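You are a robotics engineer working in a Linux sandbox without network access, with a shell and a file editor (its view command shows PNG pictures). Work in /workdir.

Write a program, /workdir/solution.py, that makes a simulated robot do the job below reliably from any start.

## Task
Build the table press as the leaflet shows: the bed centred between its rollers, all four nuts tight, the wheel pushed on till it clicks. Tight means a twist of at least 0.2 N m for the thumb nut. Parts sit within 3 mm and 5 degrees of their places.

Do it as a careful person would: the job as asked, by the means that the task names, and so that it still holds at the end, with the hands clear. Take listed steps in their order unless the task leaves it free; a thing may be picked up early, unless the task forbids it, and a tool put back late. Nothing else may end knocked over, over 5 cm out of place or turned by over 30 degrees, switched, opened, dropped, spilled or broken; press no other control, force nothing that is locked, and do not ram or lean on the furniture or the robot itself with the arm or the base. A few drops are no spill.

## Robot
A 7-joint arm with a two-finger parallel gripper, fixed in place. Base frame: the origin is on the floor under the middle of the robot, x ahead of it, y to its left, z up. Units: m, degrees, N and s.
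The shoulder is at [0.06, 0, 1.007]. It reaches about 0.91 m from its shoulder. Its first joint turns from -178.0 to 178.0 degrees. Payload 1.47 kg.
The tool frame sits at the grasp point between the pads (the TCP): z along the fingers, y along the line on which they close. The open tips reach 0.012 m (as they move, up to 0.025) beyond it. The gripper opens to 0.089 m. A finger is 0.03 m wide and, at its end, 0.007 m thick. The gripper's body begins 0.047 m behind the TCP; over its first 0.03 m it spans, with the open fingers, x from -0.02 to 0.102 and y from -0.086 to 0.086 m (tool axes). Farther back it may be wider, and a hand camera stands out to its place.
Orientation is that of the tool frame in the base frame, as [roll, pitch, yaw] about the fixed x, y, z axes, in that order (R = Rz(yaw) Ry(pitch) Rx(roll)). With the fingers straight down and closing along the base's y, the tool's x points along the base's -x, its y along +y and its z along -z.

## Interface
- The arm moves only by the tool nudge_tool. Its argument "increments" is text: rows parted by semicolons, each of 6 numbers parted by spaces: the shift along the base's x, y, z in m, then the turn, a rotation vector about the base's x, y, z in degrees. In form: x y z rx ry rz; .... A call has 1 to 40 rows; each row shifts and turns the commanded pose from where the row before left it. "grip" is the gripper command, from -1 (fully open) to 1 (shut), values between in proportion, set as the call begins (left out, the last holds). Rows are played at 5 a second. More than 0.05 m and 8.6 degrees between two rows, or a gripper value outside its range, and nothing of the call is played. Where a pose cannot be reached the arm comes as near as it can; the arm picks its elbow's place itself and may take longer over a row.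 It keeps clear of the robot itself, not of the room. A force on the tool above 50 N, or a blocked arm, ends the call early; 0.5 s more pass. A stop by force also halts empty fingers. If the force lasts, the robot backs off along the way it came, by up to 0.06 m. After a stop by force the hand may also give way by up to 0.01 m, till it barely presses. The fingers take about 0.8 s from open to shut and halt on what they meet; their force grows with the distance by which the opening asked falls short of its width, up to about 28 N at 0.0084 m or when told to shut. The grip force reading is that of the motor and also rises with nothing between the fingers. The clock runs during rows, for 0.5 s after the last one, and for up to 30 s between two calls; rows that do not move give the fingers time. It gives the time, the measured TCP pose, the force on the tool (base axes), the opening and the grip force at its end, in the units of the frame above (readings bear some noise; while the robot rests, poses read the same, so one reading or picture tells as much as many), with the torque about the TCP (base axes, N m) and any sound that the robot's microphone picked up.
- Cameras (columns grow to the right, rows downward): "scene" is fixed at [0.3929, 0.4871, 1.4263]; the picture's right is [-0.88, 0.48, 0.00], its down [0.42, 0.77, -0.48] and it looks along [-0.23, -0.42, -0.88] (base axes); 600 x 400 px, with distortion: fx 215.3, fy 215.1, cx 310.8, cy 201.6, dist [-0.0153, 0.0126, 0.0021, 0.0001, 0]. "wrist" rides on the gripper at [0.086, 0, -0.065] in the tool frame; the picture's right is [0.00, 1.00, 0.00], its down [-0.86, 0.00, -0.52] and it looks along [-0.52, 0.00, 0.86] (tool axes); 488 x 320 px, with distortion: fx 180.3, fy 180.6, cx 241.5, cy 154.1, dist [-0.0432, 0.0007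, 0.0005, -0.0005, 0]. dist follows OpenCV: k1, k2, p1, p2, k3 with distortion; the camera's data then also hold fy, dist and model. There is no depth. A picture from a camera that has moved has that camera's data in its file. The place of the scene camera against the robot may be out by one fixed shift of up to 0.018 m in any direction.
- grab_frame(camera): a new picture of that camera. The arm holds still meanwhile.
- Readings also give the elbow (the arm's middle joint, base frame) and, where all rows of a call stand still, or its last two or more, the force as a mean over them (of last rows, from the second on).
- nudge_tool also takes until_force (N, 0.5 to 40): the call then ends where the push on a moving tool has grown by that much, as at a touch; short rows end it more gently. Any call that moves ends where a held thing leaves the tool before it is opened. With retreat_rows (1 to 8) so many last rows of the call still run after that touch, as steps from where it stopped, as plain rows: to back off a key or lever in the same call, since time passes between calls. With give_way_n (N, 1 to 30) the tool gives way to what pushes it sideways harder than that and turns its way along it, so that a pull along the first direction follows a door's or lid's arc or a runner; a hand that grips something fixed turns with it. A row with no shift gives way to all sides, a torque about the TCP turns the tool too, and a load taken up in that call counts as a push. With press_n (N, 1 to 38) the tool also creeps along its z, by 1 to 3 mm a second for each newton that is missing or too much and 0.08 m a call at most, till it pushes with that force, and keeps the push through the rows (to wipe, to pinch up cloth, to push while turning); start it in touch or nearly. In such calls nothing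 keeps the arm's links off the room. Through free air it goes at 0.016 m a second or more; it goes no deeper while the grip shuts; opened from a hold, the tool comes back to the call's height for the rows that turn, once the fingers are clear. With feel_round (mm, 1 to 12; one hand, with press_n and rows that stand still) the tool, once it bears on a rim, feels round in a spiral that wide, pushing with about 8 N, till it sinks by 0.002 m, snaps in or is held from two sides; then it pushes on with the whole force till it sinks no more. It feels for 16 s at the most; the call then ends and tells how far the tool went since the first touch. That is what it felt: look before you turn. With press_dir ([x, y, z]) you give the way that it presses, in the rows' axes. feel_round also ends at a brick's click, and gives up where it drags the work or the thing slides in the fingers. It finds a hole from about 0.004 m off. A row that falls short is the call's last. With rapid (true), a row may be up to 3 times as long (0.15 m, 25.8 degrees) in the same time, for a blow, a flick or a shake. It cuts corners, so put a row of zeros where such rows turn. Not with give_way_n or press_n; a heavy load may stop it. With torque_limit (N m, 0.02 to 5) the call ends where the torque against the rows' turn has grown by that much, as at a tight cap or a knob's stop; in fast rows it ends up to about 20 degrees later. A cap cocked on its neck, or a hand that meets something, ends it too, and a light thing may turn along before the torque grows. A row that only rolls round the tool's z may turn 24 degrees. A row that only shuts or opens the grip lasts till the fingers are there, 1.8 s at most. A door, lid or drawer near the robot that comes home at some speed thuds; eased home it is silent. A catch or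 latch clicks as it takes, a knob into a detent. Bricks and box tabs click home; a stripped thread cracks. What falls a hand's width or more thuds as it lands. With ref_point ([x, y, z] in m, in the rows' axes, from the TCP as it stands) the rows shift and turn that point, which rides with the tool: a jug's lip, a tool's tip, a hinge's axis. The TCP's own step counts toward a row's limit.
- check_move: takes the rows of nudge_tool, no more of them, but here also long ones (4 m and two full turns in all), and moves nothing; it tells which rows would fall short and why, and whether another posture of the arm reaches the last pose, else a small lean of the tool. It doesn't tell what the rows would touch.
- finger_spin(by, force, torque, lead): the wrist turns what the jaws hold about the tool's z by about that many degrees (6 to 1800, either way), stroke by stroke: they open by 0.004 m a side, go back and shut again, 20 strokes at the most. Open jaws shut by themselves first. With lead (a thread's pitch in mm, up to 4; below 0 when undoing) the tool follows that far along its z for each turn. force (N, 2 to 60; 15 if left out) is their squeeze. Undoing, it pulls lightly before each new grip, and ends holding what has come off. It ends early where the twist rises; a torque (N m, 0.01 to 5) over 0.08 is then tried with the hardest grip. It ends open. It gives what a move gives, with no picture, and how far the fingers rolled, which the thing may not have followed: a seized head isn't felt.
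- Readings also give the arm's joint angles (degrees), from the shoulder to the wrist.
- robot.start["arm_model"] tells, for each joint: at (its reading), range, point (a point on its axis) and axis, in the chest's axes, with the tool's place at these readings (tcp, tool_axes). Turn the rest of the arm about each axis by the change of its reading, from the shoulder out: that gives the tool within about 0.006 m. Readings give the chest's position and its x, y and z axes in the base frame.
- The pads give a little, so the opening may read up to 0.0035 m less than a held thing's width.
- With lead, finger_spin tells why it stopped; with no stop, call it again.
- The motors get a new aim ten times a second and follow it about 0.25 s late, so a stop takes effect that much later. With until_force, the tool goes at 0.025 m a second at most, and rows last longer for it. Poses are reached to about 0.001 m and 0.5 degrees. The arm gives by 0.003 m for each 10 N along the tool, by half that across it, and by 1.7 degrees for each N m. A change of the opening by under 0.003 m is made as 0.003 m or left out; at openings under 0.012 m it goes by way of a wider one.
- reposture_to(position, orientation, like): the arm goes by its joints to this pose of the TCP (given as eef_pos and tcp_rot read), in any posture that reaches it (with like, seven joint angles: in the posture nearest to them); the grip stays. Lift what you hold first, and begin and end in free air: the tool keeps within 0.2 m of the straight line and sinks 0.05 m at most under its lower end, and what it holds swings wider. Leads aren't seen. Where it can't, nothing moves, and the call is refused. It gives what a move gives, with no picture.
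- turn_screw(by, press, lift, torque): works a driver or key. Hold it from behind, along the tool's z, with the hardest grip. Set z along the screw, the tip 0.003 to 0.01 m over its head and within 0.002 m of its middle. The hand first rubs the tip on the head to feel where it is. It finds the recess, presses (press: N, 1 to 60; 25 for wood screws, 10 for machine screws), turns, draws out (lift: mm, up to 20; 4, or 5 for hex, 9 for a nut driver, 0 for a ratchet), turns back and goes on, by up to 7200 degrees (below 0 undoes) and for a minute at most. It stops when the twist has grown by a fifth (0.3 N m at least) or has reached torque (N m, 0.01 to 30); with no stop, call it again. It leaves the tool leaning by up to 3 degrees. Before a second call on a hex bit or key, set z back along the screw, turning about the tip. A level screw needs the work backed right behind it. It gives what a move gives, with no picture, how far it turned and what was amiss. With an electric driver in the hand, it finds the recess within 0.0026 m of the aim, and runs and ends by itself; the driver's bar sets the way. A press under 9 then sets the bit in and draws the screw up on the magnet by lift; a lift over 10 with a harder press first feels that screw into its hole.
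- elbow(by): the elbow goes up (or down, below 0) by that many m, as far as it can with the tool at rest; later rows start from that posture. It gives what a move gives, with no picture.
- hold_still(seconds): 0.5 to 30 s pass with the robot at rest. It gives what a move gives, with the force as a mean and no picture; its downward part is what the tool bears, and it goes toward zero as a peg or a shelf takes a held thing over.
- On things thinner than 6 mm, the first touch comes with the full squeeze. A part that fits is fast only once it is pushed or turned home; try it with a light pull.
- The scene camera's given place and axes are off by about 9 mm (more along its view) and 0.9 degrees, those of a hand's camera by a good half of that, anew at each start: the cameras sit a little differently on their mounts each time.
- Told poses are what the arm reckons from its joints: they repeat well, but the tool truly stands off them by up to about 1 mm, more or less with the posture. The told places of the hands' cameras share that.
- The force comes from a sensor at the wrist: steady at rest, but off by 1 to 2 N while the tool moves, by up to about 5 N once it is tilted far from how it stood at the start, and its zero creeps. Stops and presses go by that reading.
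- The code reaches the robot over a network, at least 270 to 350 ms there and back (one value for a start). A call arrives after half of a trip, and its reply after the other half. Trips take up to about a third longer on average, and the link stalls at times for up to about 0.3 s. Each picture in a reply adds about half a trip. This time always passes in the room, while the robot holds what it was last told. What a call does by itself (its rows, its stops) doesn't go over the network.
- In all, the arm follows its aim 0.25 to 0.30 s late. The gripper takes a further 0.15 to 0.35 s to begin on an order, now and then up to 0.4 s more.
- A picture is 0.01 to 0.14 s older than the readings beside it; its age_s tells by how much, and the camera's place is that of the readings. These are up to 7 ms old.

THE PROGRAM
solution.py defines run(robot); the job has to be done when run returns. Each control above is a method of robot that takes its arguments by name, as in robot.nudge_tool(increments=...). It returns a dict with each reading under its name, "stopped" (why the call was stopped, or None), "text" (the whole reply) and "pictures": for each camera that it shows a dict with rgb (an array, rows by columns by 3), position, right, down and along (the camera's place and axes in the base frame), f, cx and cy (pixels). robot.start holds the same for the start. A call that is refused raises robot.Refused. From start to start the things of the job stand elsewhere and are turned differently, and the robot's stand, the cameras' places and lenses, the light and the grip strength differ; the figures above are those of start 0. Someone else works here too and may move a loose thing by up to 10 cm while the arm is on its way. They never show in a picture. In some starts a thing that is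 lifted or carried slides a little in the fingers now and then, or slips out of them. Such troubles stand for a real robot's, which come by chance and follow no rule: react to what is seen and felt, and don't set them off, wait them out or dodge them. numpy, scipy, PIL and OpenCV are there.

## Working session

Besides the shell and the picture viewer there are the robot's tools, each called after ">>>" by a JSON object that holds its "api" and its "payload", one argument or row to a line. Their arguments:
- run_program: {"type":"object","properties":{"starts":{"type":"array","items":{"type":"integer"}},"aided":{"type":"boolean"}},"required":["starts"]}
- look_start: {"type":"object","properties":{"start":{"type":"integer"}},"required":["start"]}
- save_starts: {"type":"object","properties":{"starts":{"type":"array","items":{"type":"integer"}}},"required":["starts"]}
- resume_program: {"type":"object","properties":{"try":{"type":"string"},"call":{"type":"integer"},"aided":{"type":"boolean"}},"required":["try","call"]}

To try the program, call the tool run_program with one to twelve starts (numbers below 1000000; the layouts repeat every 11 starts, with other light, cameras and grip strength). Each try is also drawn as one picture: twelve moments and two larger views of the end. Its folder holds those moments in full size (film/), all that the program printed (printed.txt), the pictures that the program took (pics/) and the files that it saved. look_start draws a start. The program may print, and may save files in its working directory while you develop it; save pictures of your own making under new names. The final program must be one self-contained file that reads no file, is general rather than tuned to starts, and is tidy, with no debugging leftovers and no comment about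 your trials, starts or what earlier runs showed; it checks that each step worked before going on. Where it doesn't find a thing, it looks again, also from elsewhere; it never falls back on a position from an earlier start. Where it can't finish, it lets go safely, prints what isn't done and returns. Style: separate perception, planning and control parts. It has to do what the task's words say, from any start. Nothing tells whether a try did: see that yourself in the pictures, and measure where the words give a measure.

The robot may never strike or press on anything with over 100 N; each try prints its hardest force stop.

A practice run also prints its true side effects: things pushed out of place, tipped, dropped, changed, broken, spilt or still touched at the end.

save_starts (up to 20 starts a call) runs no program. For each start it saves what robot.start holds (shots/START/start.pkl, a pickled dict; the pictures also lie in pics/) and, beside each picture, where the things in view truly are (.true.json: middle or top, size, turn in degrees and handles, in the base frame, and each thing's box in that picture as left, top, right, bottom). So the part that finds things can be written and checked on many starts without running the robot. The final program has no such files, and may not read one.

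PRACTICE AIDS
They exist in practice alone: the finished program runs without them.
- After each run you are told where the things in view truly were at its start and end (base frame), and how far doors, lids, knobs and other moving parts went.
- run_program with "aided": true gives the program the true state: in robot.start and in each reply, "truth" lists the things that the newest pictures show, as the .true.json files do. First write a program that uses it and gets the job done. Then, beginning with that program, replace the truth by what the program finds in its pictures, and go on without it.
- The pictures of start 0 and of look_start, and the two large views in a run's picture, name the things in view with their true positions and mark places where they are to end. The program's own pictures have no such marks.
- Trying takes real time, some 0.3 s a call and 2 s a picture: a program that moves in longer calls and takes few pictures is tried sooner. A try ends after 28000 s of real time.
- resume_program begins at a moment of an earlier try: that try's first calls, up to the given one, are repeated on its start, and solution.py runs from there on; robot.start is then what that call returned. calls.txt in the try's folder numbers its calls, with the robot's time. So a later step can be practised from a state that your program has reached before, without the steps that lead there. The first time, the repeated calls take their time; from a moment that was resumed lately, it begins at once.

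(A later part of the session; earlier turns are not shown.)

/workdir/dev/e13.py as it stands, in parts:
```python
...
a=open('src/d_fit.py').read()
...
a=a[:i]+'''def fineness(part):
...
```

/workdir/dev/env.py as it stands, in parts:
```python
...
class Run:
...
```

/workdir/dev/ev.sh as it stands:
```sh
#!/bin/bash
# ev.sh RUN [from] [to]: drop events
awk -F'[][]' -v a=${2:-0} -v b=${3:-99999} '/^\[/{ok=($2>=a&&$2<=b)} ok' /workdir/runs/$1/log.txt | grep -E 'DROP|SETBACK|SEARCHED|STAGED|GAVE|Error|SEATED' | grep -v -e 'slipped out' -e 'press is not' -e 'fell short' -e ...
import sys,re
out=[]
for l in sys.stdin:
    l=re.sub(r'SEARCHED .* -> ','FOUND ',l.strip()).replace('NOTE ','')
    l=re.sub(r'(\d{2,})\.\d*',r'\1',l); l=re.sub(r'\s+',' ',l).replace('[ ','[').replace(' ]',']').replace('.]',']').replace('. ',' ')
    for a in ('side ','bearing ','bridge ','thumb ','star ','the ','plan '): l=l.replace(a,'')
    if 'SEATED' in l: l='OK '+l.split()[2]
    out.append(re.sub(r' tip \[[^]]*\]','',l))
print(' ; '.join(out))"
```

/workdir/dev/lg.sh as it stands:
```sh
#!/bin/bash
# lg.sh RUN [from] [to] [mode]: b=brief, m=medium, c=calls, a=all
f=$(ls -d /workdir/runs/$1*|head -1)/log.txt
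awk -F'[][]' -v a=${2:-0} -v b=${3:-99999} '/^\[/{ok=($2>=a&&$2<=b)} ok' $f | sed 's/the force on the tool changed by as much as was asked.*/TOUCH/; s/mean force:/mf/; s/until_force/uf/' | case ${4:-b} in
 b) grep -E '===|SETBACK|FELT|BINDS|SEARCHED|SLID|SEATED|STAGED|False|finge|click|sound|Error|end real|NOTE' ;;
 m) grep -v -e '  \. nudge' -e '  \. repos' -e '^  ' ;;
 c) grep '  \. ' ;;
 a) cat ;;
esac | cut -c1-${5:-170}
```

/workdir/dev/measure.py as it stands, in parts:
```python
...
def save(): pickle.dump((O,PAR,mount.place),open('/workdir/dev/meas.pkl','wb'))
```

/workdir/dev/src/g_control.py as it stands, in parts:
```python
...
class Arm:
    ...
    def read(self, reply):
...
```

```bash
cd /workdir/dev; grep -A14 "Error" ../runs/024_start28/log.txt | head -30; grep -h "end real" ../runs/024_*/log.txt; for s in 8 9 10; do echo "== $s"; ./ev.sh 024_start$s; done
```

```text
[59] Error Traceback (most recent call last):
  File "solution.py", line 2484, in persist
    return step(*arguments)
  File "solution.py", line 2469, in fit
    goal = self.place(seat, inverse(press.target(seat)) @ transfer.target)
  File "solution.py", line 2344, in place
    goal = self.bring(seat, planned)
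  File "solution.py", line 2307, in bring
    self.travel(shift(seat.entry * way + lead_in) @ goal)
    ~~~~~~~~~~~^^^^^^^^^^^^^^^^^^^^^^^^^^^^^^^^^^^^^^^^^^
  File "solution.py", line 2090, in travel
    return arm.travel(legs, goal)
           ~~~~~~~~~~^^^^^^^^^^^^
  File "solution.py", line 1994, in travel
    if not self.play(tools[1:], **({'until_force': 12} if low else {})):
--
ValueError: The truth value of an array with more than one element is ambiguous. Use a.any() or a.all()

[60]   . nudge 12 {'until_force': 20} t174 [157.1 740.8 888.3] F [-0.9 -0.9 -3.4] M [ 0.09 -0.1  -0.05] w16.0 j3 25 j7 -5 
[61] held v22 sup 0.72 n 143 SLID d [-0.7   0.02 22.33] [ 0.09 -0.15 -0.65]
[61] carry 144
[62]   . nudge 40 {'until_force': 12} t189 [374.2 517.7 887.7] F [-1.  -0.4 -3.5] M [ 0.06 -0.14 -0.02] w16.0 j3 12 j7 19 
[63]   . nudge 40 {'until_force': 12} t208 [569.1 286.2 902.9] F [-0.1  0.2 -3.9] M [-0.01 -0.06 -0.01] w16.0 j3 -3 j7 43 
[64]   . nudge 40 {'until_force': 12} t220 [652.8  50.6 891.7] F [ 0.7  0.7 -4.1] M [-0.1   0.07 -0.07] w16.0 j3 -22 j7 73 
[65]   . nudge 24 {'until_force': 12} t227 [661.2 -80.9 885.5] F [ 0.8  0.7 -4.2] M [-0.11  0.08 -0.08] w16.0 j3 -31 j7 89 mean force: [0.66, 0.81, -4.12]
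[66]   . nudge 3 {'until_force': 5} t229 [661.  -79.6 867.8] F [ 0.9  0.5 -4.1] M [-0.07  0.11 -0.08] w16.0 j3 -31 j7 90 
[67]   . nudge 34 {'until_force': 3} t234 [661.2 -79.4 852.8] F [ 0.9  0.7 -3.4] M [-0.15  0.07 -0.08] w16.0 j3 -31 j7 91 stopped in row 19: the force on the tool changed by as much as was asked; the commanded pose now lies on the row's line, as far along as the tool got
[68]   . nudge 1 {'grip': 0.438} t235 [661.1 -79.7 853.3] F [ 0.9  0.7 -1.2] M [-0.17  0.09 -0.09] w25.5 j3 -31 j7 91 mean force: [0.68, 0.89, -1.92]
[69]   . nudge 11 {'until_force': 12} t238 [654.  -56.  896.2] F [ 0.5  0.9 -1.2] M [-0.21  0.02 -0.06] w25.5 j3 -31 j7 92 
[70]   . nudge 12 {'until_force': 12} t242 [647.9 -31.7 939.4] F [ 0.6  0.8 -1. ] M [-0.18  0.05 -0.07] w25.5 j3 -31 j7 92 
[1508] end real 4552s cpu 702s rss 429 MB
[1847] end real 6596s cpu 814s rss 393 MB
[1348] end real 4431s cpu 696s rss 439 MB
[1714] end real 5476s cpu 953s rss 509 MB
[1545] end real 4245s cpu 640s rss 590 MB
[1444] end real 4655s cpu 677s rss 453 MB
[1546] end real 4922s cpu 878s rss 423 MB
[1322] end real 4185s cpu 743s rss 458 MB
== 8
[63] DROP frame at [436 506 838] in base [-11 -97 99] ; [87] FOUND frame [443 501 799] up [-0.1 0.12 0.99] score 0.76 TRUE d[1 1 -1] tilt 9 ; OK frame ; [144] DROP frame at [200 637 830] in base [57 -358 90] ; [168] FOUND frame [208 630 792] up [-0 0.01 1] score 0.71 TRUE d[0 1 0] tilt 0 ; OK frame ; [230] DROP bare roller at [584 318 824] in base [23 140 84] ; [256] FOUND bare roller [562 339 756] up [0 0.02 1] score 0.59 TRUE d[0 1 0] tilt 90 ; OK bare ; [314] DROP bed at [362 531 829] in base [22 -168 89] ; [339] FOUND bed [354 524 776] up [-0.01 -0.19 0.98] score 0.78 TRUE d[1 1 1] tilt 11 ; OK bed ; [396] DROP felted roller at [498 224 852] in base [149 143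 113] ; [421] FOUND felted roller [587 546 744] up [0.01 -0 1] score 0.35 TRUE d[-88 -116 34] tilt 90 ; [434] felted roller STAGED None 6.1s ; [434] SETBACK no grasp suits felted roller ; [449] felted roller STAGED None 3.3s ; [449] SETBACK no grasp suits felted roller ; [467] felted roller STAGED None 8.4s ; [467] SETBACK no grasp suits felted roller ; [468] GAVE UP 4 felted roller ; [477] block STAGED cost 4.6 w31 lean 30/30 13s ; [487] DROP block at [442 256 771] in base [165 81 32] ; [513] FOUND block [452 242 751] up [-0 1 0] score 0.60 TRUE d[1 0 -1] tilt 90 ; [555] SETBACK no clear way for hand ; [557] SETBACK no clear way for hand ; [557] SETBACK no viewpoint is within reach ; [563] SETBACK block is not to be seen on its seat ; [578] block STAGED cost 1.1 w23 lean 2/0 70s ; OK block ; [655] DROP block at [533 122 781] in base [199 238 41] ; [679] FOUND block [525 131 759] up [0 0 1] score 0.65 TRUE d[1 0 0] tilt 0 ; [719] SETBACK block is not to be seen on its seat ; [726] SETBACK block is not to be seen on its seat ; [741] block STAGED cost 14 w22 lean 8/8 19s ; [746] SETBACK block has been moved ; [764] block STAGED cost 18 w23 lean 68/15 72s ; [817] SETBACK block is not to be seen on its seat ; [818] GAVE UP 6 block ; [835] DROP bar at [407 580 803] in base [-43 -169 63] ; [859] FOUND bar [410 578 760] up [0 0 1] score 0.64 TRUE d[1 1 1] tilt 0 ; OK bar ; [913] DROP bar at [429 369 901] in base [92 -8 162] ; [945] FOUND bar [443 280 748] up [1 -0 -0] score 0.55 TRUE d[2 1 0] tilt 90 ; [961] bar STAGED cost 1.1 w26 lean 0/0 6.9s ; [984] bar STAGED cost 8.4 w15 lean 60/30 3.5s ; OK bar ; [1055] DROP nut at [524 276 812] in base [95 125 73] ; [1086] FOUND nut [513 283 747] up [-0 0 1] score 0.79 TRUE d[1 0 -1] tilt 0 ; [1126] SETBACK nut is not to be seen on its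 seat ; [1131] SETBACK nut is not to be seen on its seat ; [1170] FOUND nut [483 288 747] up [-0 -0 1] score 0.78 TRUE d[1 1 -1] tilt 0 ; OK nut ; [1216] DROP nut at [440 295 851] in base [139 52 112] ; [1244] FOUND nut [456 333 750] up [0.14 -0.46 0.88] score 0.77 TRUE d[2 2 0] tilt 29 ; [1285] SETBACK nut is not to be seen on its seat ; [1290] SETBACK nut is not to be seen on its seat ; [1332] FOUND nut [355 497 755] up [0 0 -1] score 0.65 TRUE d[1 1 0] tilt 180 ; [1332] nut STAGED cost 13 w26 lean 60/30 33s ; [1360] nut STAGED cost 1.3 w26 lean 8/0 14s ; [1386] nut STAGED cost 1.3 w26 lean 9/0 11s ; [1413] nut STAGED cost 7.1 w26 lean 30/60 6.3s ; [1431] SETBACK nut does not come within reach ; OK nut ; OK nut ; OK nut
== 9
[62] DROP frame at [130 562 835] in base [188 -272 94] ; [88] FOUND frame [86 525 791] up [0.01 0.15 0.99] score 0.71 TRUE d[0 0 0] tilt 8 ; OK frame ; [152] DROP frame at [265 595 833] in base [58 -224 92] ; [154] Error Traceback (most recent call last): ; ValueError: The truth value of an array with more than one element is ambiguous Use a.any() or a.all() ; [214] FOUND frame [709 50 785] up [-0 0 1] score 0.63 TRUE d[0 0 0] tilt 0 ; OK frame ; [275] DROP bare roller at [520 167 806] in base [93 274 66] ; [299] FOUND bare roller [524 182 763] up [0 0.03 1] score 0.59 TRUE d[-1 -1 0] tilt 90 ; [312] bare roller STAGED None 17s ; [312] SETBACK no grasp suits bare roller ; [328] bare roller STAGED None 13s ; [328] SETBACK no grasp suits bare roller ; [342] bare roller STAGED None 9.8s ; [342] SETBACK no grasp suits bare roller ; [343] GAVE UP 2 bare roller ; [360] DROP bed at [368 506 902] in base [25 -91 162] ; [384] FOUND bed [353 526 788] up [-0.16 -0.22 0.96] score 0.75 TRUE d[0 -1 1] tilt 16 ; OK bed ; [428] felted roller STAGED None 5.1s ; [428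] SETBACK no grasp suits felted roller ; [442] felted roller STAGED None 5.0s ; [442] SETBACK no grasp suits felted roller ; [460] felted roller STAGED None 10s ; [460] SETBACK no grasp suits felted roller ; [478] felted roller STAGED None 10s ; [478] SETBACK no grasp suits felted roller ; [479] GAVE UP 4 felted roller ; [500] DROP block at [503 307 840] in base [27 149 100] ; [524] FOUND block [484 344 751] up [-0 1 0] score 0.58 TRUE d[0 0 0] tilt 90 ; [540] block STAGED None 26s ; [540] SETBACK no grasp suits block ; [578] SETBACK block is not to be seen on its seat ; [583] SETBACK block is not to be seen on its seat ; [620] SETBACK block is not to be seen on its seat ; [621] GAVE UP 5 block ; [629] block STAGED None 26s ; [629] SETBACK no grasp suits block ; [643] block STAGED cost 15 w22 lean 6/67 16s ; [646] SETBACK no clear way for hand ; [664] block STAGED cost 24 w22 lean 8/8 19s ; [667] SETBACK no clear way for hand ; [681] block STAGED cost 11 w22 lean 4/8 19s ; [695] DROP block at [679 74 780] in base [16 441 41] ; [700] GAVE UP 6 block ; [722] DROP bar at [462 508 903] in base [-53 -39 163] ; [751] FOUND bar [447 507 808] up [1 0.01 -0.01] score 0.51 TRUE d[0 0 0] tilt 90 ; [763] bar STAGED cost 6.4 w15 lean 1/0 16s ; [791] bar STAGED cost 8.7 w15 lean 60/30 0.9s ; OK bar ; [870] DROP bar at [295 365 775] in base [163 -18 34] ; [896] FOUND bar [298 363 752] up [-0 0 1] score 0.64 TRUE d[1 0 1] tilt 0 ; OK bar ; [955] DROP nut at [529 292 782] in base [13 176 42] ; [979] FOUND nut [525 291 755] up [-0 0 1] score 0.66 TRUE d[0 -1 -1] tilt 0 ; OK nut ; [1035] DROP nut at [321 377 847] in base [135 -12 107] ; [1064] FOUND nut [323 385 747] up [-0 0 1] score 0.65 TRUE d[1 0 0] tilt 0 ; [1082] nut STAGED cost 1.5 w26 lean 15/15 5.0s ; [1122] FOUND nut [322 385 747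] up [-0 -0 1] score 0.63 TRUE d[0 0 0] tilt 0 ; [1138] nut STAGED cost 1.4 w26 lean 15/15 2.9s ; OK nut ; OK nut ; [1245] DROP nut at [592 355 782] in base [-75 161 42] ; [1272] FOUND nut [591 363 755] up [-0 0 1] score 0.64 TRUE d[0 0 -1] tilt 0 ; OK nut
== 10
[59] DROP frame at [424 411 935] in base [-92 40 195] ; [90] FOUND frame [415 398 782] up [-0.39 -0 0.92] score 0.74 TRUE d[0 0 0] tilt 22 ; OK frame ; [170] DROP frame at [243 463 849] in base [-259 -51 109] ; [198] FOUND frame [261 457 810] up [0 0 1] score 0.75 TRUE d[-1 0 0] tilt 0 ; OK frame ; [264] DROP bare roller at [388 222 826] in base [12 -122 85] ; [292] FOUND bare roller [395 234 756] up [-0 -0.08 1] score 0.52 TRUE d[-1 0 0] tilt 90 ; [312] SETBACK fingers met something bebare roller ; [336] SETBACK fingers met something bebare roller ; OK bare ; [398] DROP bed at [431 316 902] in base [-21 -26 162] ; [424] FOUND bed [432 290 809] up [-0.32 0.44 0.84] score 0.67 TRUE d[0 0 1] tilt 33 ; OK bed ; [476] DROP felted roller at [472 127 812] in base [139 -132 73] ; [502] FOUND felted roller [469 134 762] up [0.11 0.45 0.89] score 0.51 TRUE d[0 0 0] tilt 84 ; OK felted ; [559] DROP block at [371 391 866] in base [-117 -13 126] ; [585] FOUND block [378 391 750] up [-0 0 1] score 0.53 TRUE d[0 0 0] tilt 0 ; [601] block STAGED cost 0.7 w22 lean 0/0 13s ; OK block ; [662] block STAGED cost 3.4 w31 lean 23/22 3.9s ; [673] DROP block at [211 469 778] in base [-286 -67 38] ; [697] FOUND block [205 471 758] up [0 -0 1] score 0.57 TRUE d[-1 0 0] tilt 0 ; OK block ; [766] DROP bar at [337 363 852] in base [-122 -56 113] ; [796] FOUND bar [357 353 747] up [1 -0 0] score 0.61 TRUE d[1 0 0] tilt 90 ; [811] bar STAGED None 3.0s ; [811] SETBACK no grasp suits bar ; OK bar ; [870] bar STAGED None 3.5s ; [870] SETBACK no grasp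 suits bar ; [890] bar STAGED None 1.4s ; [890] SETBACK no grasp suits bar ; [910] bar STAGED None 4.0s ; [910] SETBACK no grasp suits bar ; [930] bar STAGED None 2.1s ; [930] SETBACK no grasp suits bar ; [931] GAVE UP 8 bar ; [952] DROP nut at [587 252 848] in base [136 38 107] ; [978] FOUND nut [598 290 747] up [-0 0 1] score 0.75 TRUE d[0 0 0] tilt 0 ; OK nut ; [1037] DROP nut at [521 210 882] in base [116 -38 142] ; [1065] FOUND nut [591 178 760] up [0.88 -0.47 -0.01] score 0.63 TRUE d[0 1 0] tilt 90 ; [1080] nut STAGED cost 1.1 w26 lean 7/0 11s ; [1105] nut STAGED cost 1.0 w26 lean 4/0 29s ; [1128] nut STAGED cost 6.7 w26 lean 31/60 3.3s ; OK nut ; [1211] DROP nut at [499 148 808] in base [144 -97 68] ; [1239] FOUND nut [490 147 748] up [0.14 -0.14 0.98] score 0.73 TRUE d[1 0 0] tilt 11 ; OK nut ; [1303] DROP nut at [322 349 860] in base [-123 -77 119] ; [1331] FOUND nut [307 389 755] up [0 -0 1] score 0.61 TRUE d[0 0 -1] tilt 0 ; OK nut ; [1392] DROP wheel at [559 228 806] in base [132 1 66] ; [1402] SETBACK wheel is not to be seen on its seat ; [1424] FOUND wheel [566 235 757] up [0 0 -1] score 0.52 TRUE d[1 0 0] tilt 180 ; [1440] wheel STAGED cost 6.0 w28 lean 45/60 2.2s ; OK wheel
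```

```bash
cd /workdir/dev; for s in 2 22 23 28 25; do echo "== $s"; ./ev.sh 024_start$s | sed 's/ TRUE d\[[^]]*\]//g; s/ score [0-9.]*//g; s/ in base/ b/g; s/ at \[[^]]*\]//g; s/ValueError[^;]*//g; s/Traceback[^;]*//g'; done
```

```text
== 2
[56] DROP frame b [35 35 172] ; [87] FOUND frame [389 410 762] up [-0.96 -0.19 -0.2] tilt 102 ; OK frame ; [151] DROP frame b [280 91 90] ; [153] Error ; ; OK frame ; [232] DROP bare roller b [-14 46 166] ; [256] FOUND bare roller [394 377 764] up [0.16 0.37 0.91] tilt 81 ; OK bare ; [319] DROP bed b [189 97 76] ; [344] FOUND bed [319 489 774] up [0.04 -0.14 0.99] tilt 8 ; OK bed ; [403] DROP felted roller b [-238 143 46] ; [429] FOUND felted roller [565 157 764] up [-0 -0.2 0.98] tilt 90 ; OK felted ; [476] block STAGED cost 1.0 w23 lean 15/15 62s ; [486] DROP block b [-140 105 40] ; [518] FOUND block [514 267 751] up [-0 0 -1] tilt 180 ; [532] block STAGED cost 4.3 w23 lean 30/60 153s ; [560] block STAGED cost 3.8 w23 lean 52/38 4.0s ; [580] block STAGED cost 11 w28 lean 60/60 9.7s ; OK block ; [647] block STAGED cost 3.8 w23 lean 53/38 8.6s ; [660] DROP block b [159 167 44] ; [684] FOUND block [303 406 754] up [-0.41 0.91 0.03] tilt 90 ; [696] block STAGED cost 7.3 w23 lean 31/68 3.3s ; OK block ; [776] DROP bar b [-102 171 74] ; [804] FOUND bar [461 233 752] up [0 -0 1] tilt 0 ; OK bar ; [862] DROP bar b [214 64 43] ; [864] Error ; ; OK bar ; [936] DROP nut b [1 150 71] ; [962] FOUND nut [397 331 747] up [-0 0 1] tilt 0 ; OK nut ; [1016] DROP nut b [140 30 112] ; [1042] FOUND nut [412 503 752] up [0.97 -0.26 0.01] tilt 90 ; [1056] nut STAGED cost 1.3 w26 lean 16/15 20s ; [1083] nut STAGED cost 5.9 w26 lean 30/60 2.4s ; OK nut ; [1153] DROP nut b [-293 57 37] ; [1178] FOUND nut [660 175 755] up [0 -0 1] tilt 0 ; OK nut ; [1230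] DROP nut b [-160 -24 55] ; [1254] FOUND nut [640 328 755] up [-0 0 1] tilt 0 ; OK nut ; [1311] DROP wheel b [143 120 89] ; [1341] FOUND wheel [320 464 765] up [0 0 -1] tilt 180 ; [1355] wheel STAGED cost 12 w28 lean 52/68 2.0s ; [1549] SETBACK wheel does not go on to its seat ; [1629] SETBACK wheel does not click ; [1831] SETBACK wheel does not go on to its seat ; [1840] GAVE UP 13 wheel
== 22
[58] DROP frame b [-80 37 195] ; [85] FOUND frame [293 491 764] up [-1 -0.06 0.05] tilt 87 ; [97] frame STAGED cost 8.4 w46 lean 27/60 3.4s ; OK frame ; [179] DROP frame b [-343 183 76] ; [181] Error ; ; OK frame ; [255] DROP bare roller b [-1 -13 166] ; [283] DROP bed b [-242 38 56] ; [307] FOUND bed [193 486 769] up [0.19 0 0.98] tilt 10 ; OK bed ; [361] DROP felted roller b [11 -11 165] ; [388] DROP block b [-3 -218 41] ; [412] FOUND block [369 202 751] up [0 0 1] tilt 0 ; OK block ; [468] DROP block b [198 11 45] ; [492] FOUND block [583 417 751] up [1 0 0.01] tilt 90 ; [508] block STAGED cost 0.6 w22 lean 0/0 29s ; [535] block STAGED cost 3.8 w22 lean 52/38 10s ; OK block ; [609] DROP bar b [-139 22 92] ; [633] FOUND bar [299 451 752] up [-0 -0 1] tilt 0 ; OK bar ; [693] DROP bar b [138 -71 92] ; [719] FOUND bar [542 327 760] up [-0 -0 1] tilt 0 ; OK bar ; [774] DROP nut b [110 39 154] ; [802] FOUND nut [547 456 747] up [-0 0 -1] tilt 0 ; [818] nut STAGED cost 14 w26 lean 60/30 47s ; [852] FOUND nut [593 -44 748] up [-0 0 1] tilt 0 ; OK nut ; [904] DROP nut b [176 -177 38] ; [928] FOUND nut [559 209 755] up [0 0 1] tilt 0 ; OK nut ; [982] DROP nut b [-99 26 156] ; [1010] FOUND nut [316 414 747] up [-0 0 -1] tilt 0 ; [1026] nut STAGED cost 14 w26 lean 60/30 54s ; [1054] nut STAGED cost 6.6 w26 lean 59/30 2.5s ; OK nut ; [1132] DROP nut b [7 -246 39] ; [1156] FOUND nut [354 181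 752] up [0.97 0.24 0] tilt 90 ; [1167] nut STAGED cost 8.5 w26 lean 30/60 3.4s ; OK nut ; [1239] DROP wheel b [173 -64 79] ; [1265] FOUND wheel [609 325 770] up [0.71 -0.12 -0.7] tilt 134 ; [1280] wheel STAGED cost 8.5 w28 lean 16/60 2.0s ; OK wheel
== 23
[55] DROP frame b [-44 -199 92] ; [79] FOUND frame [282 420 799] up [-0.1 -0.24 0.97] tilt 15 ; OK frame ; [135] DROP frame b [-54 -291 95] ; [137] Error ; ; OK frame ; [211] DROP bare roller b [83 202 65] ; [235] FOUND bare roller [477 106 764] up [-0 -0.51 0.86] tilt 90 ; OK bare ; [288] DROP bed b [-18 -145 160] ; [312] FOUND bed [279 366 764] up [-0.02 -0.05 1] tilt 3 ; OK bed ; [369] DROP felted roller b [24 147 116] ; [393] FOUND felted roller [514 164 764] up [0 0.22 0.97] tilt 90 ; OK felted ; [445] DROP block b [-60 153 46] ; [473] FOUND block [540 231 759] up [0 -0 1] tilt 0 ; OK block ; [534] DROP block b [-155 209 46] ; [558] FOUND block [623 248 759] up [0 -0 1] tilt 0 ; OK block ; [615] DROP bar b [-140 -87 140] ; [643] FOUND bar [433 436 748] up [-1 0 0] tilt 90 ; [659] bar STAGED cost 0.9 w26 lean 0/0 10s ; OK bar ; [737] DROP bar b [97 -48 157] ; [770] FOUND bar [300 176 747] up [1 0 0] tilt 90 ; [784] bar STAGED None 2.8s ; [784] SETBACK no grasp suits bar ; [805] bar STAGED None 5.2s ; [805] SETBACK no grasp suits bar ; [826] bar STAGED None 1.4s ; [826] SETBACK no grasp suits bar ; [827] GAVE UP 8 bar ; [846] DROP nut b [88 129 92] ; [874] FOUND nut [389 147 747] up [0 -0 -1] tilt 0 ; [888] nut STAGED cost 14 w26 lean 60/30 23s ; [914] nut STAGED cost 6.5 w26 lean 30/60 2.0s ; OK nut ; [1005] DROP nut b [18 -152 52] ; [1029] FOUND nut [278 338 747] up [0 -0 -1] tilt 180 ; [1039] nut STAGED cost 14 w26 lean 60/30 32s ; [1073] FOUND nut [538 55 760] up [0.99 -0.15 0.01] tilt 90 ; [1086] nut STAGED cost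 1.1 w26 lean 8/0 12s ; [1116] nut STAGED cost 1.0 w26 lean 7/0 8.9s ; [1142] nut STAGED cost 5.2 w26 lean 30/60 1.6s ; OK nut ; [1215] DROP nut b [-86 135 37] ; [1243] FOUND nut [528 262 752] up [0.97 -0.24 0] tilt 90 ; [1259] nut STAGED cost 1.3 w26 lean 13/0 10s ; [1284] nut STAGED cost 5.2 w26 lean 30/60 3.4s ; OK nut ; [1380] FOUND nut [534 279 752] up [0.82 0.58 -0.01] tilt 90 ; [1396] nut STAGED cost 1.2 w26 lean 10/0 12s ; [1422] nut STAGED cost 5.2 w26 lean 30/60 1.9s ; [1476] SETBACK nut is not to be seen on its seat ; [1481] SETBACK nut is not to be seen on its seat ; [1513] FOUND nut [417 509 751] up [0.24 0.23 -0.94] tilt 161 ; [1513] nut STAGED cost 4.3 w26 lean 56/15 29s ; [1540] nut STAGED cost 5.2 w26 lean 30/60 1.9s ; OK nut ; [1631] DROP wheel b [45 233 77] ; [1657] FOUND wheel [506 110 770] up [-0.09 -0.09 0.99] tilt 7 ; OK wheel
== 28
[57] DROP frame b [-151 406 72] ; [59] Error ; ; OK frame ; [136] DROP frame b [58 -25 195] ; [138] Error ; ; [142] SETBACK hand met something on its way ; [165] frame STAGED cost 5.2 w46 lean 2/0 21s ; [192] frame STAGED cost 8.3 w46 lean 30/60 2.0s ; OK frame ; [268] DROP bare roller b [-36 -211 57] ; [292] FOUND bare roller [384 201 761] up [-0.11 -0.19 0.98] tilt 84 ; OK bare ; [350] DROP bed b [-36 74 163] ; [352] Error ; ; [357] SETBACK hand met something on its way ; OK bed ; [421] DROP felted roller b [7 -243 47] ; [445] FOUND felted roller [422 152 764] up [-0 -0.07 1] tilt 90 ; OK felted ; [506] DROP block b [-118 -85 81] ; [533] FOUND block [204 303 752] up [1 -0 0] tilt 90 ; [547] block STAGED cost 0.8 w22 lean 7/8 73s ; [574] block STAGED cost 3.8 w22 lean 52/38 5.8s ; OK block ; [661] DROP block b [175 -31 95] ; [687] FOUND block [527 337 751] up [-0 1 -0] tilt 90 ; OK block ; [748] DROP bar b [-117 27 136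] ; [775] FOUND bar [268 378 752] up [0.03 0 1] tilt 0 ; OK bar ; [843] DROP bar b [-2 -178 42] ; [867] FOUND bar [407 205 758] up [-0.14 0.1 0.99] tilt 10 ; OK bar ; [945] FOUND nut [526 329 753] up [0.98 0.18 0.01] tilt 90 ; [961] nut STAGED cost 1.4 w26 lean 11/0 13s ; [986] nut STAGED cost 5.3 w26 lean 29/60 2.1s ; OK nut ; [1082] FOUND nut [591 247 755] up [-0 0 1] tilt 0 ; OK nut ; OK nut ; [1173] DROP nut b [-14 -157 80] ; [1197] FOUND nut [377 221 748] up [-0 0 1] tilt 0 ; OK nut ; [1239] wheel STAGED cost 0.6 w28 lean 0/0 4.9s ; [1250] DROP wheel b [225 -422 44] ; [1276] FOUND wheel [661 -7.09 756] up [-0 -0 1] tilt 0 ; [1288] wheel STAGED cost 0.6 w28 lean 0/0 4.3s ; [1329] SETBACK press has been moved ; [1359] FOUND wheel [614 337 757] up [-0 -0 -1] tilt 180 ; [1373] wheel STAGED cost 6.3 w28 lean 45/60 6.3s ; OK wheel
== 25
[63] DROP frame b [126 365 74] ; [65] Error ; ; OK frame ; [142] DROP frame b [49 35 194] ; [166] FOUND frame [451 364 801] up [0 0 1] tilt 0 ; OK frame ; [220] DROP bare roller b [-120 -36 147] ; [247] FOUND bare roller [469 167 756] up [0 0.13 0.99] tilt 90 ; OK bare ; [300] DROP bed b [88 193 101] ; [324] FOUND bed [324 446 770] up [0.02 0 1] tilt 1 ; OK bed ; [397] DROP felted roller b [-177 -125 46] ; [421] FOUND felted roller [525 113 764] up [0 -0.06 1] tilt 90 ; OK felted ; [479] DROP block b [-80 -131 41] ; [507] FOUND block [557 186 759] up [0 -0 1] tilt 0 ; OK block ; [567] DROP block b [72 -228 41] ; [595] FOUND block [696 313 751] up [0 -0 1] tilt 0 ; OK block ; [647] bar STAGED cost 1.6 w26 lean 0/0 20s ; [656] DROP bar b [107 388 38] ; [682] FOUND bar [120 532 756] up [1 0 -0] tilt 90 ; OK bar ; [733] bar STAGED cost 0.8 w26 lean 0/0 8.6s ; [742] DROP bar b [125 406 38] ; [766] FOUND bar [129 567 755] up [0.99 -0.13 -0.05] tilt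 93 ; [778] bar STAGED cost 1.1 w26 lean 8/0 15s ; OK bar ; [853] DROP nut b [100 52 154] ; [879] FOUND nut [434 460 754] up [0.97 0.08 -0.21] tilt 103 ; [893] nut STAGED cost 1.4 w26 lean 5/15 9.4s ; [919] nut STAGED cost 5.4 w26 lean 30/60 4.1s ; OK nut ; [992] DROP nut b [5 -201 37] ; [1019] FOUND nut [651 257 756] up [0 -0 1] tilt 0 ; OK nut ; [1074] DROP nut b [-113 -174 37] ; [1098] FOUND nut [588 147 756] up [-0 0 1] tilt 0 ; OK nut ; OK nut ; [1193] DROP wheel b [128 -16 112] ; [1203] SETBACK wheel is not to be seen on its seat ; [1226] FOUND wheel [509 450 757] up [0 -0 -1] tilt 180 ; [1243] wheel STAGED cost 8.8 w28 lean 23/68 2.1s ; [1289] FOUND wheel [-60 576 761] up [-0.79 0.24 -0.57] tilt 125 ; [1303] SETBACK no clear way for hand ; [1373] SETBACK no clear way for hand ; [1406] SETBACK no clear way for hand ; [1408] SETBACK no clear way for hand ; [1428] SETBACK wheel is not to be found ; [1481] SETBACK no clear way for hand ; [1514] SETBACK no clear way for hand ; [1516] SETBACK no clear way for hand ; [1536] SETBACK wheel is not to be found ; [1537] GAVE UP 13 wheel
```

```bash
cd /workdir/dev; ./lg.sh 024_start2/ 1355 1640 m 190 | grep -v "^\[[0-9]*\] refine" | head -50; echo; ./lg.sh 024_start25 1240 1268 a 220 | cut -c1-200
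```

```text
[1240]   . nudge 30 {} t4074 [508.7 462.6 916.8] F [ 0.2 -0.3  0. ] M [ 0.13  0.04 -0.06] w88.8 j3 -53 j7 72 
[1241]   . repos 1 {} t4076 [508.6 462.4 957.2] F [ 0.2 -0.3 -0.1] M [ 0.11  0.04 -0.06] w88.8 j3 -0 j7 91 
[1242]   . nudge 5 {'uf': 12} t4081 [509.  462.8 866. ] F [ 0.4 -0.3  0.3] M [ 0.13  0.07 -0.05] w88.8 j3 -0 j7 91 
[1243] recognise star wheel True v352,353,354 score 0.57 at [509.12 450.51 757.62] up [ 0. -0. -1.] moved [-0.24  0.15 -0.04] TRUE d[ 0  0 -1] tilt 180
[1243] plan star wheel STAGED cost 8.8 w28 tip [-13.   0.   3.] lean 23/68 2.1s
[1244]   . nudge 1 {'grip': 0.19} t4086 [509.  462.8 866.1] F [ 0.5 -0.3  0.1] M [ 0.12  0.09 -0.05] w36.5 j3 -0 j7 91 mf [0.46, -0.2, 0.08]
[1245]   . nudge 13 {'uf': 12} t4089 [524.5 449.4 839.5] F [ 0.1 -0.5 -0.2] M [ 0.17  0.03 -0.06] w36.5 j3 12 j7 45 
[1246] still_there v355 [-0.06 -0.18 -0.1  -0.12  0.07  0.07]
[1247]   . nudge 3 {'uf': 6} t4091 [517.1 449.8 822.7] F [ 0.1 -0.3  0.2] M [ 0.16  0.   -0.05] w36.5 j3 12 j7 45 
[1248]   . nudge 17 {'uf': 5} t4096 [505.7 451.7 794.4] F [ 0.3 -0.8  0.1] M [ 0.23  0.03 -0.08] w36.5 j3 12 j7 44 
[1249]   . nudge 1 {'grip': 1.0} t4097 [505.7 451.7 794.4] F [ 0.2 -0.8 -0.1] M [ 0.22  0.04 -0.07] w28.0 j3 12 j7 44 mf [0.37, -0.75, 0.05]
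[1250]   . nudge 4 {} t4099 [505.7 451.7 794.4] F [ 0.3 -0.7  0. ] M [ 0.22  0.05 -0.07] w28.0 j3 12 j7 44 mf [0.32, -0.8, 0.02]
[1251]   . nudge 9 {'uf': 20} t4102 [505.9 451.8 824.9] F [ 0.6 -0.4 -1. ] M [ 0.17  0.09 -0.06] w28.0 j3 12 j7 45 
[1252] held v356 sup 0.77 n 229  d [-0.16 -0.06 -0.04] [ 0.13 -0.21  0.3 ]
[1252] carry 91
[1253]   . nudge 40 {'uf': 12} t4114 [309.4 561.1 830.7] F [ 0.1 -1.1 -1.2] M [ 0.25  0.01 -0.12] w28.0 j3 35 j7 -23 
[1254]   . nudge 40 {'uf': 12} t4123 [102.7 574.8 812.1] F [ 0.3 -1.1 -0.9] M [ 0.25 -0.06 -0.13] w28.0 j3 60 j7 -93 
[1255]   . nudge 11 {'uf': 12} t4127 [ 52.2 583.8 812.7] F [ 0.3 -1.1 -1.3] M [ 0.24  0.   -0.12] w28.0 j3 64 j7 -107 mf [0.3, -1.13, -0.98]
[1256]   . nudge 3 {'uf': 5} t4129 [ 52.9 583.7 795.8] F [ 0.1 -1.1 -1.1] M [ 0.24 -0.04 -0.13] w28.0 j3 63 j7 -108 
[1257]   . nudge 34 {'uf': 3} t4134 [ 52.9 584.2 777.9] F [ 0.  -1.1  0.6] M [ 0.23 -0.04 -0.14] w28.0 j3 62 j7 -110 stopped in row 21: TOUCH
[1258]   . nudge 1 {'grip': 0.168} t4135 [ 52.9 584.2 777.9] F [ 0.1 -1.3 -0.1] M [ 0.25 -0.03 -0.14] w37.1 j3 62 j7 -110 mf [0.17, -1.11, 0.09]
[1259]   . nudge 12 {'uf': 12} t4138 [ 98.8 583.9 796.8] F [ 0.4 -1.  -0.2] M [ 0.23  0.   -0.1 ] w37.1 j3 62 j7 -110 
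[1260]   . nudge 9 {} t4141 [ 96.1 544.4 932.4] F [ 0.4 -1.  -0.2] M [ 0.23  0.   -0.12] w37.1 j3 72 j7 -103 
[1261]   . repos 1 {} t4144 [ 96.  544.1 972.7] F [ 0.1 -0.9 -0.2] M [ 0.23 -0.01 -0.11] w37.1 j3 2 j7 -129 
[1262]   . nudge 26 {'uf': 12} t4154 [-12.7 538.9 937.4] F [ 0.8 -0.3  0. ] M [ 0.08  0.12 -0.03] w37.1 j3 -2 j7 -97 
[1263]   . nudge 5 {'uf': 12} t4158 [-18.3 577.8 885. ] F [ 0.6 -0.7  0. ] M [0.15 0.09 0.  ] w37.1 j3 -4 j7 -96 
[1264]   . nudge 1 {'grip': -1.0} t4160 [-18.4 578.  885.1] F [ 0.6 -0.8  0. ] M [0.16 0.08 0.01] w88.8 j3 -4 j7 -96 mf [0.53, -0.71, 0.0]
[1266]   . nudge 17 {'uf': 12} t4165 [ 20.3 572.5 889.5] F [ 0.4 -0.6 -0.1] M [ 0.17  0.06 -0.05] w88.8 j3 -8 j7 -63 
[1268]   . nudge 30 {'uf': 12} t4172 [-10.5 606.3 860.9] F [ 0.5 -0.5 -0.2] M [ 0.15  0.06 -0.07] w88.8 j3 -22 j7 55 awk: fatal: cannot open file `/workdir/runs/024_start2/calls.txt/log.txt' for reading: Not a directory
```

```bash
cd /workdir/dev; sed -i 's|f=$(ls -d /workdir/runs/$1\*.head -1)/log.txt|f=/workdir/runs/$1/log.txt|' lg.sh; ./lg.sh 024_start2 1355 1640 m 190 | grep -v "^\[[0-9]*\] refine" | head -40; cat > t37.py <<'E'
exec(open('/workdir/dev/env.py').read())
import PIL.Image as I
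ims=[]
for run,idx in (('024_start25',(-30,-27,-22,-19,-16,-13)),):
    R=Run(run)
    for i in idx: ims.append(np.array(I.open(R.files[i]).convert('RGB')))
I.fromarray(np.vstack([np.hstack(ims[:3]),np.hstack(ims[3:])])).save('/workdir/pics/a.png')
E
python3 t37.py
```

```text
[1355] recognise star wheel True v379,380,381 score 0.45 at [320.93 464.27 765.09] up [ 0. -0. -1.] moved [ 0.18 -0.19 -0.2 ] TRUE d[0 1 0] tilt 180
[1355] plan star wheel STAGED cost 12.1 w28 tip [ 0. 15. -2.] lean 52/68 2.0s
[1361] still_there v382 [-0.13  0.47 -0.16  0.33 -0.05  0.19]
[1367] held v383 sup 0.59 n 228  d [-0.56 -0.04  0.18] [-0.07 -0.76 -0.42]
[1367] carry 100
[1384] recognise star wheel True v384,385,386,387 score 0.50 at [385.76 292.01 756.59] up [-0. -0.  1.] moved [ 17.8  -39.89 -25.67] TRUE d[0 1 0] tilt 0
[1384] plan star wheel final cost 3.7 w28 tip [-11.   0.  13.] lean 37/53 1.4s
[1390] still_there v388 [-0.39 -0.25 -0.05 -0.09 -0.13 -0.1 ]
[1396] held v389 sup 0.68 n 155  d [0.01 0.1  0.43] [-0.09 -0.11 -0.02]
[1396] carry 55
[1399] held v390 sup 0.67 n 162  d [-0.05 -0.21 -0.08] [-0.17 -0.92 -0.08]
[1399] follow v390 True [ 1.63 -2.78 -0.02 -0.19 -0.05  1.09] z 739.8
[1401] held v391 sup 0.67 n 162  d [-0.02 -0.26 -0.03] [-0.04 -0.93 -0.09]
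[1401] follow v391 True [-0.1   0.82  0.68  0.17  0.2  -0.33] z 740.5
[1472] FELT False after 34 taps; shift in tool [-0.45 -2.56  0.79]
[1472] slid in False star wheel end off goal (base axes) [15.42  2.72 -0.35] ang 0.1
[1473] carry 15
[1475] held v392 sup 0.66 n 163  d [0.02 0.05 0.15] [ 0.33 -0.89 -0.13]
[1475] follow v392 True [ 1.   -1.19 -0.36 -0.15 -0.05  0.88] z 740.1
[1477] held v393 sup 0.68 n 161  d [-0.14 -0.06 -0.07] [ 0.23 -0.63 -0.02]
[1477] follow v393 True [-0.6  -0.3   0.19 -0.01  0.01 -0.22] z 740.3
[1548] FELT False after 34 taps; shift in tool [-0.23 -2.56  0.37]
[1548] slid in False star wheel end off goal (base axes) [15.1   2.35 -1.22] ang 0.4
[1549] SETBACK the star wheel does not go on to its seat
[1551] held v394 sup 0.65 n 161  d [-0.25 -0.22  0.01] [ 0.23 -0.72  0.25]
[1551] carry 89
[1566] follow v395,396 True [-2.48  3.37 -0.25  0.2   0.03 -1.42] z 740.1
[1576] recognise star wheel True v397,398,399,400 score 0.53 at [380.99 320.   756.58] up [-0. -0.  1.] moved [ 0.28 -0.63 -0.24] TRUE d[0 0 0] tilt 0
[1576] plan star wheel final cost 3.7 w28 tip [-11.   0.  13.] lean 38/53 1.1s
[1579] still_there v401 [-0.1  -0.35 -0.17  0.17  0.04 -0.15]
[1585] held v402 sup 0.71 n 164  d [-0.23  0.14 -0.5 ] [-0.47 -1.03 -0.02]
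[1585] carry 89
[1589] held v403 sup 0.67 n 157  d [-0.6   0.04 -0.88] [ 0.02 -0.84 -0.09]
[1589] follow v403 True [ 2.08 -2.6   0.2  -0.1  -0.1   1.26] z 740.3
[1591] held v404 sup 0.65 n 161  d [-0.51  0.07 -0.77] [ 0.05 -1.05  0.06]
[1591] follow v404 True [ 0.11 -0.65  0.08 -0.08  0.05  0.29] z 740.3
[1595] BINDS
[1599] BINDS
[1604] BINDS
[1609] BINDS
```

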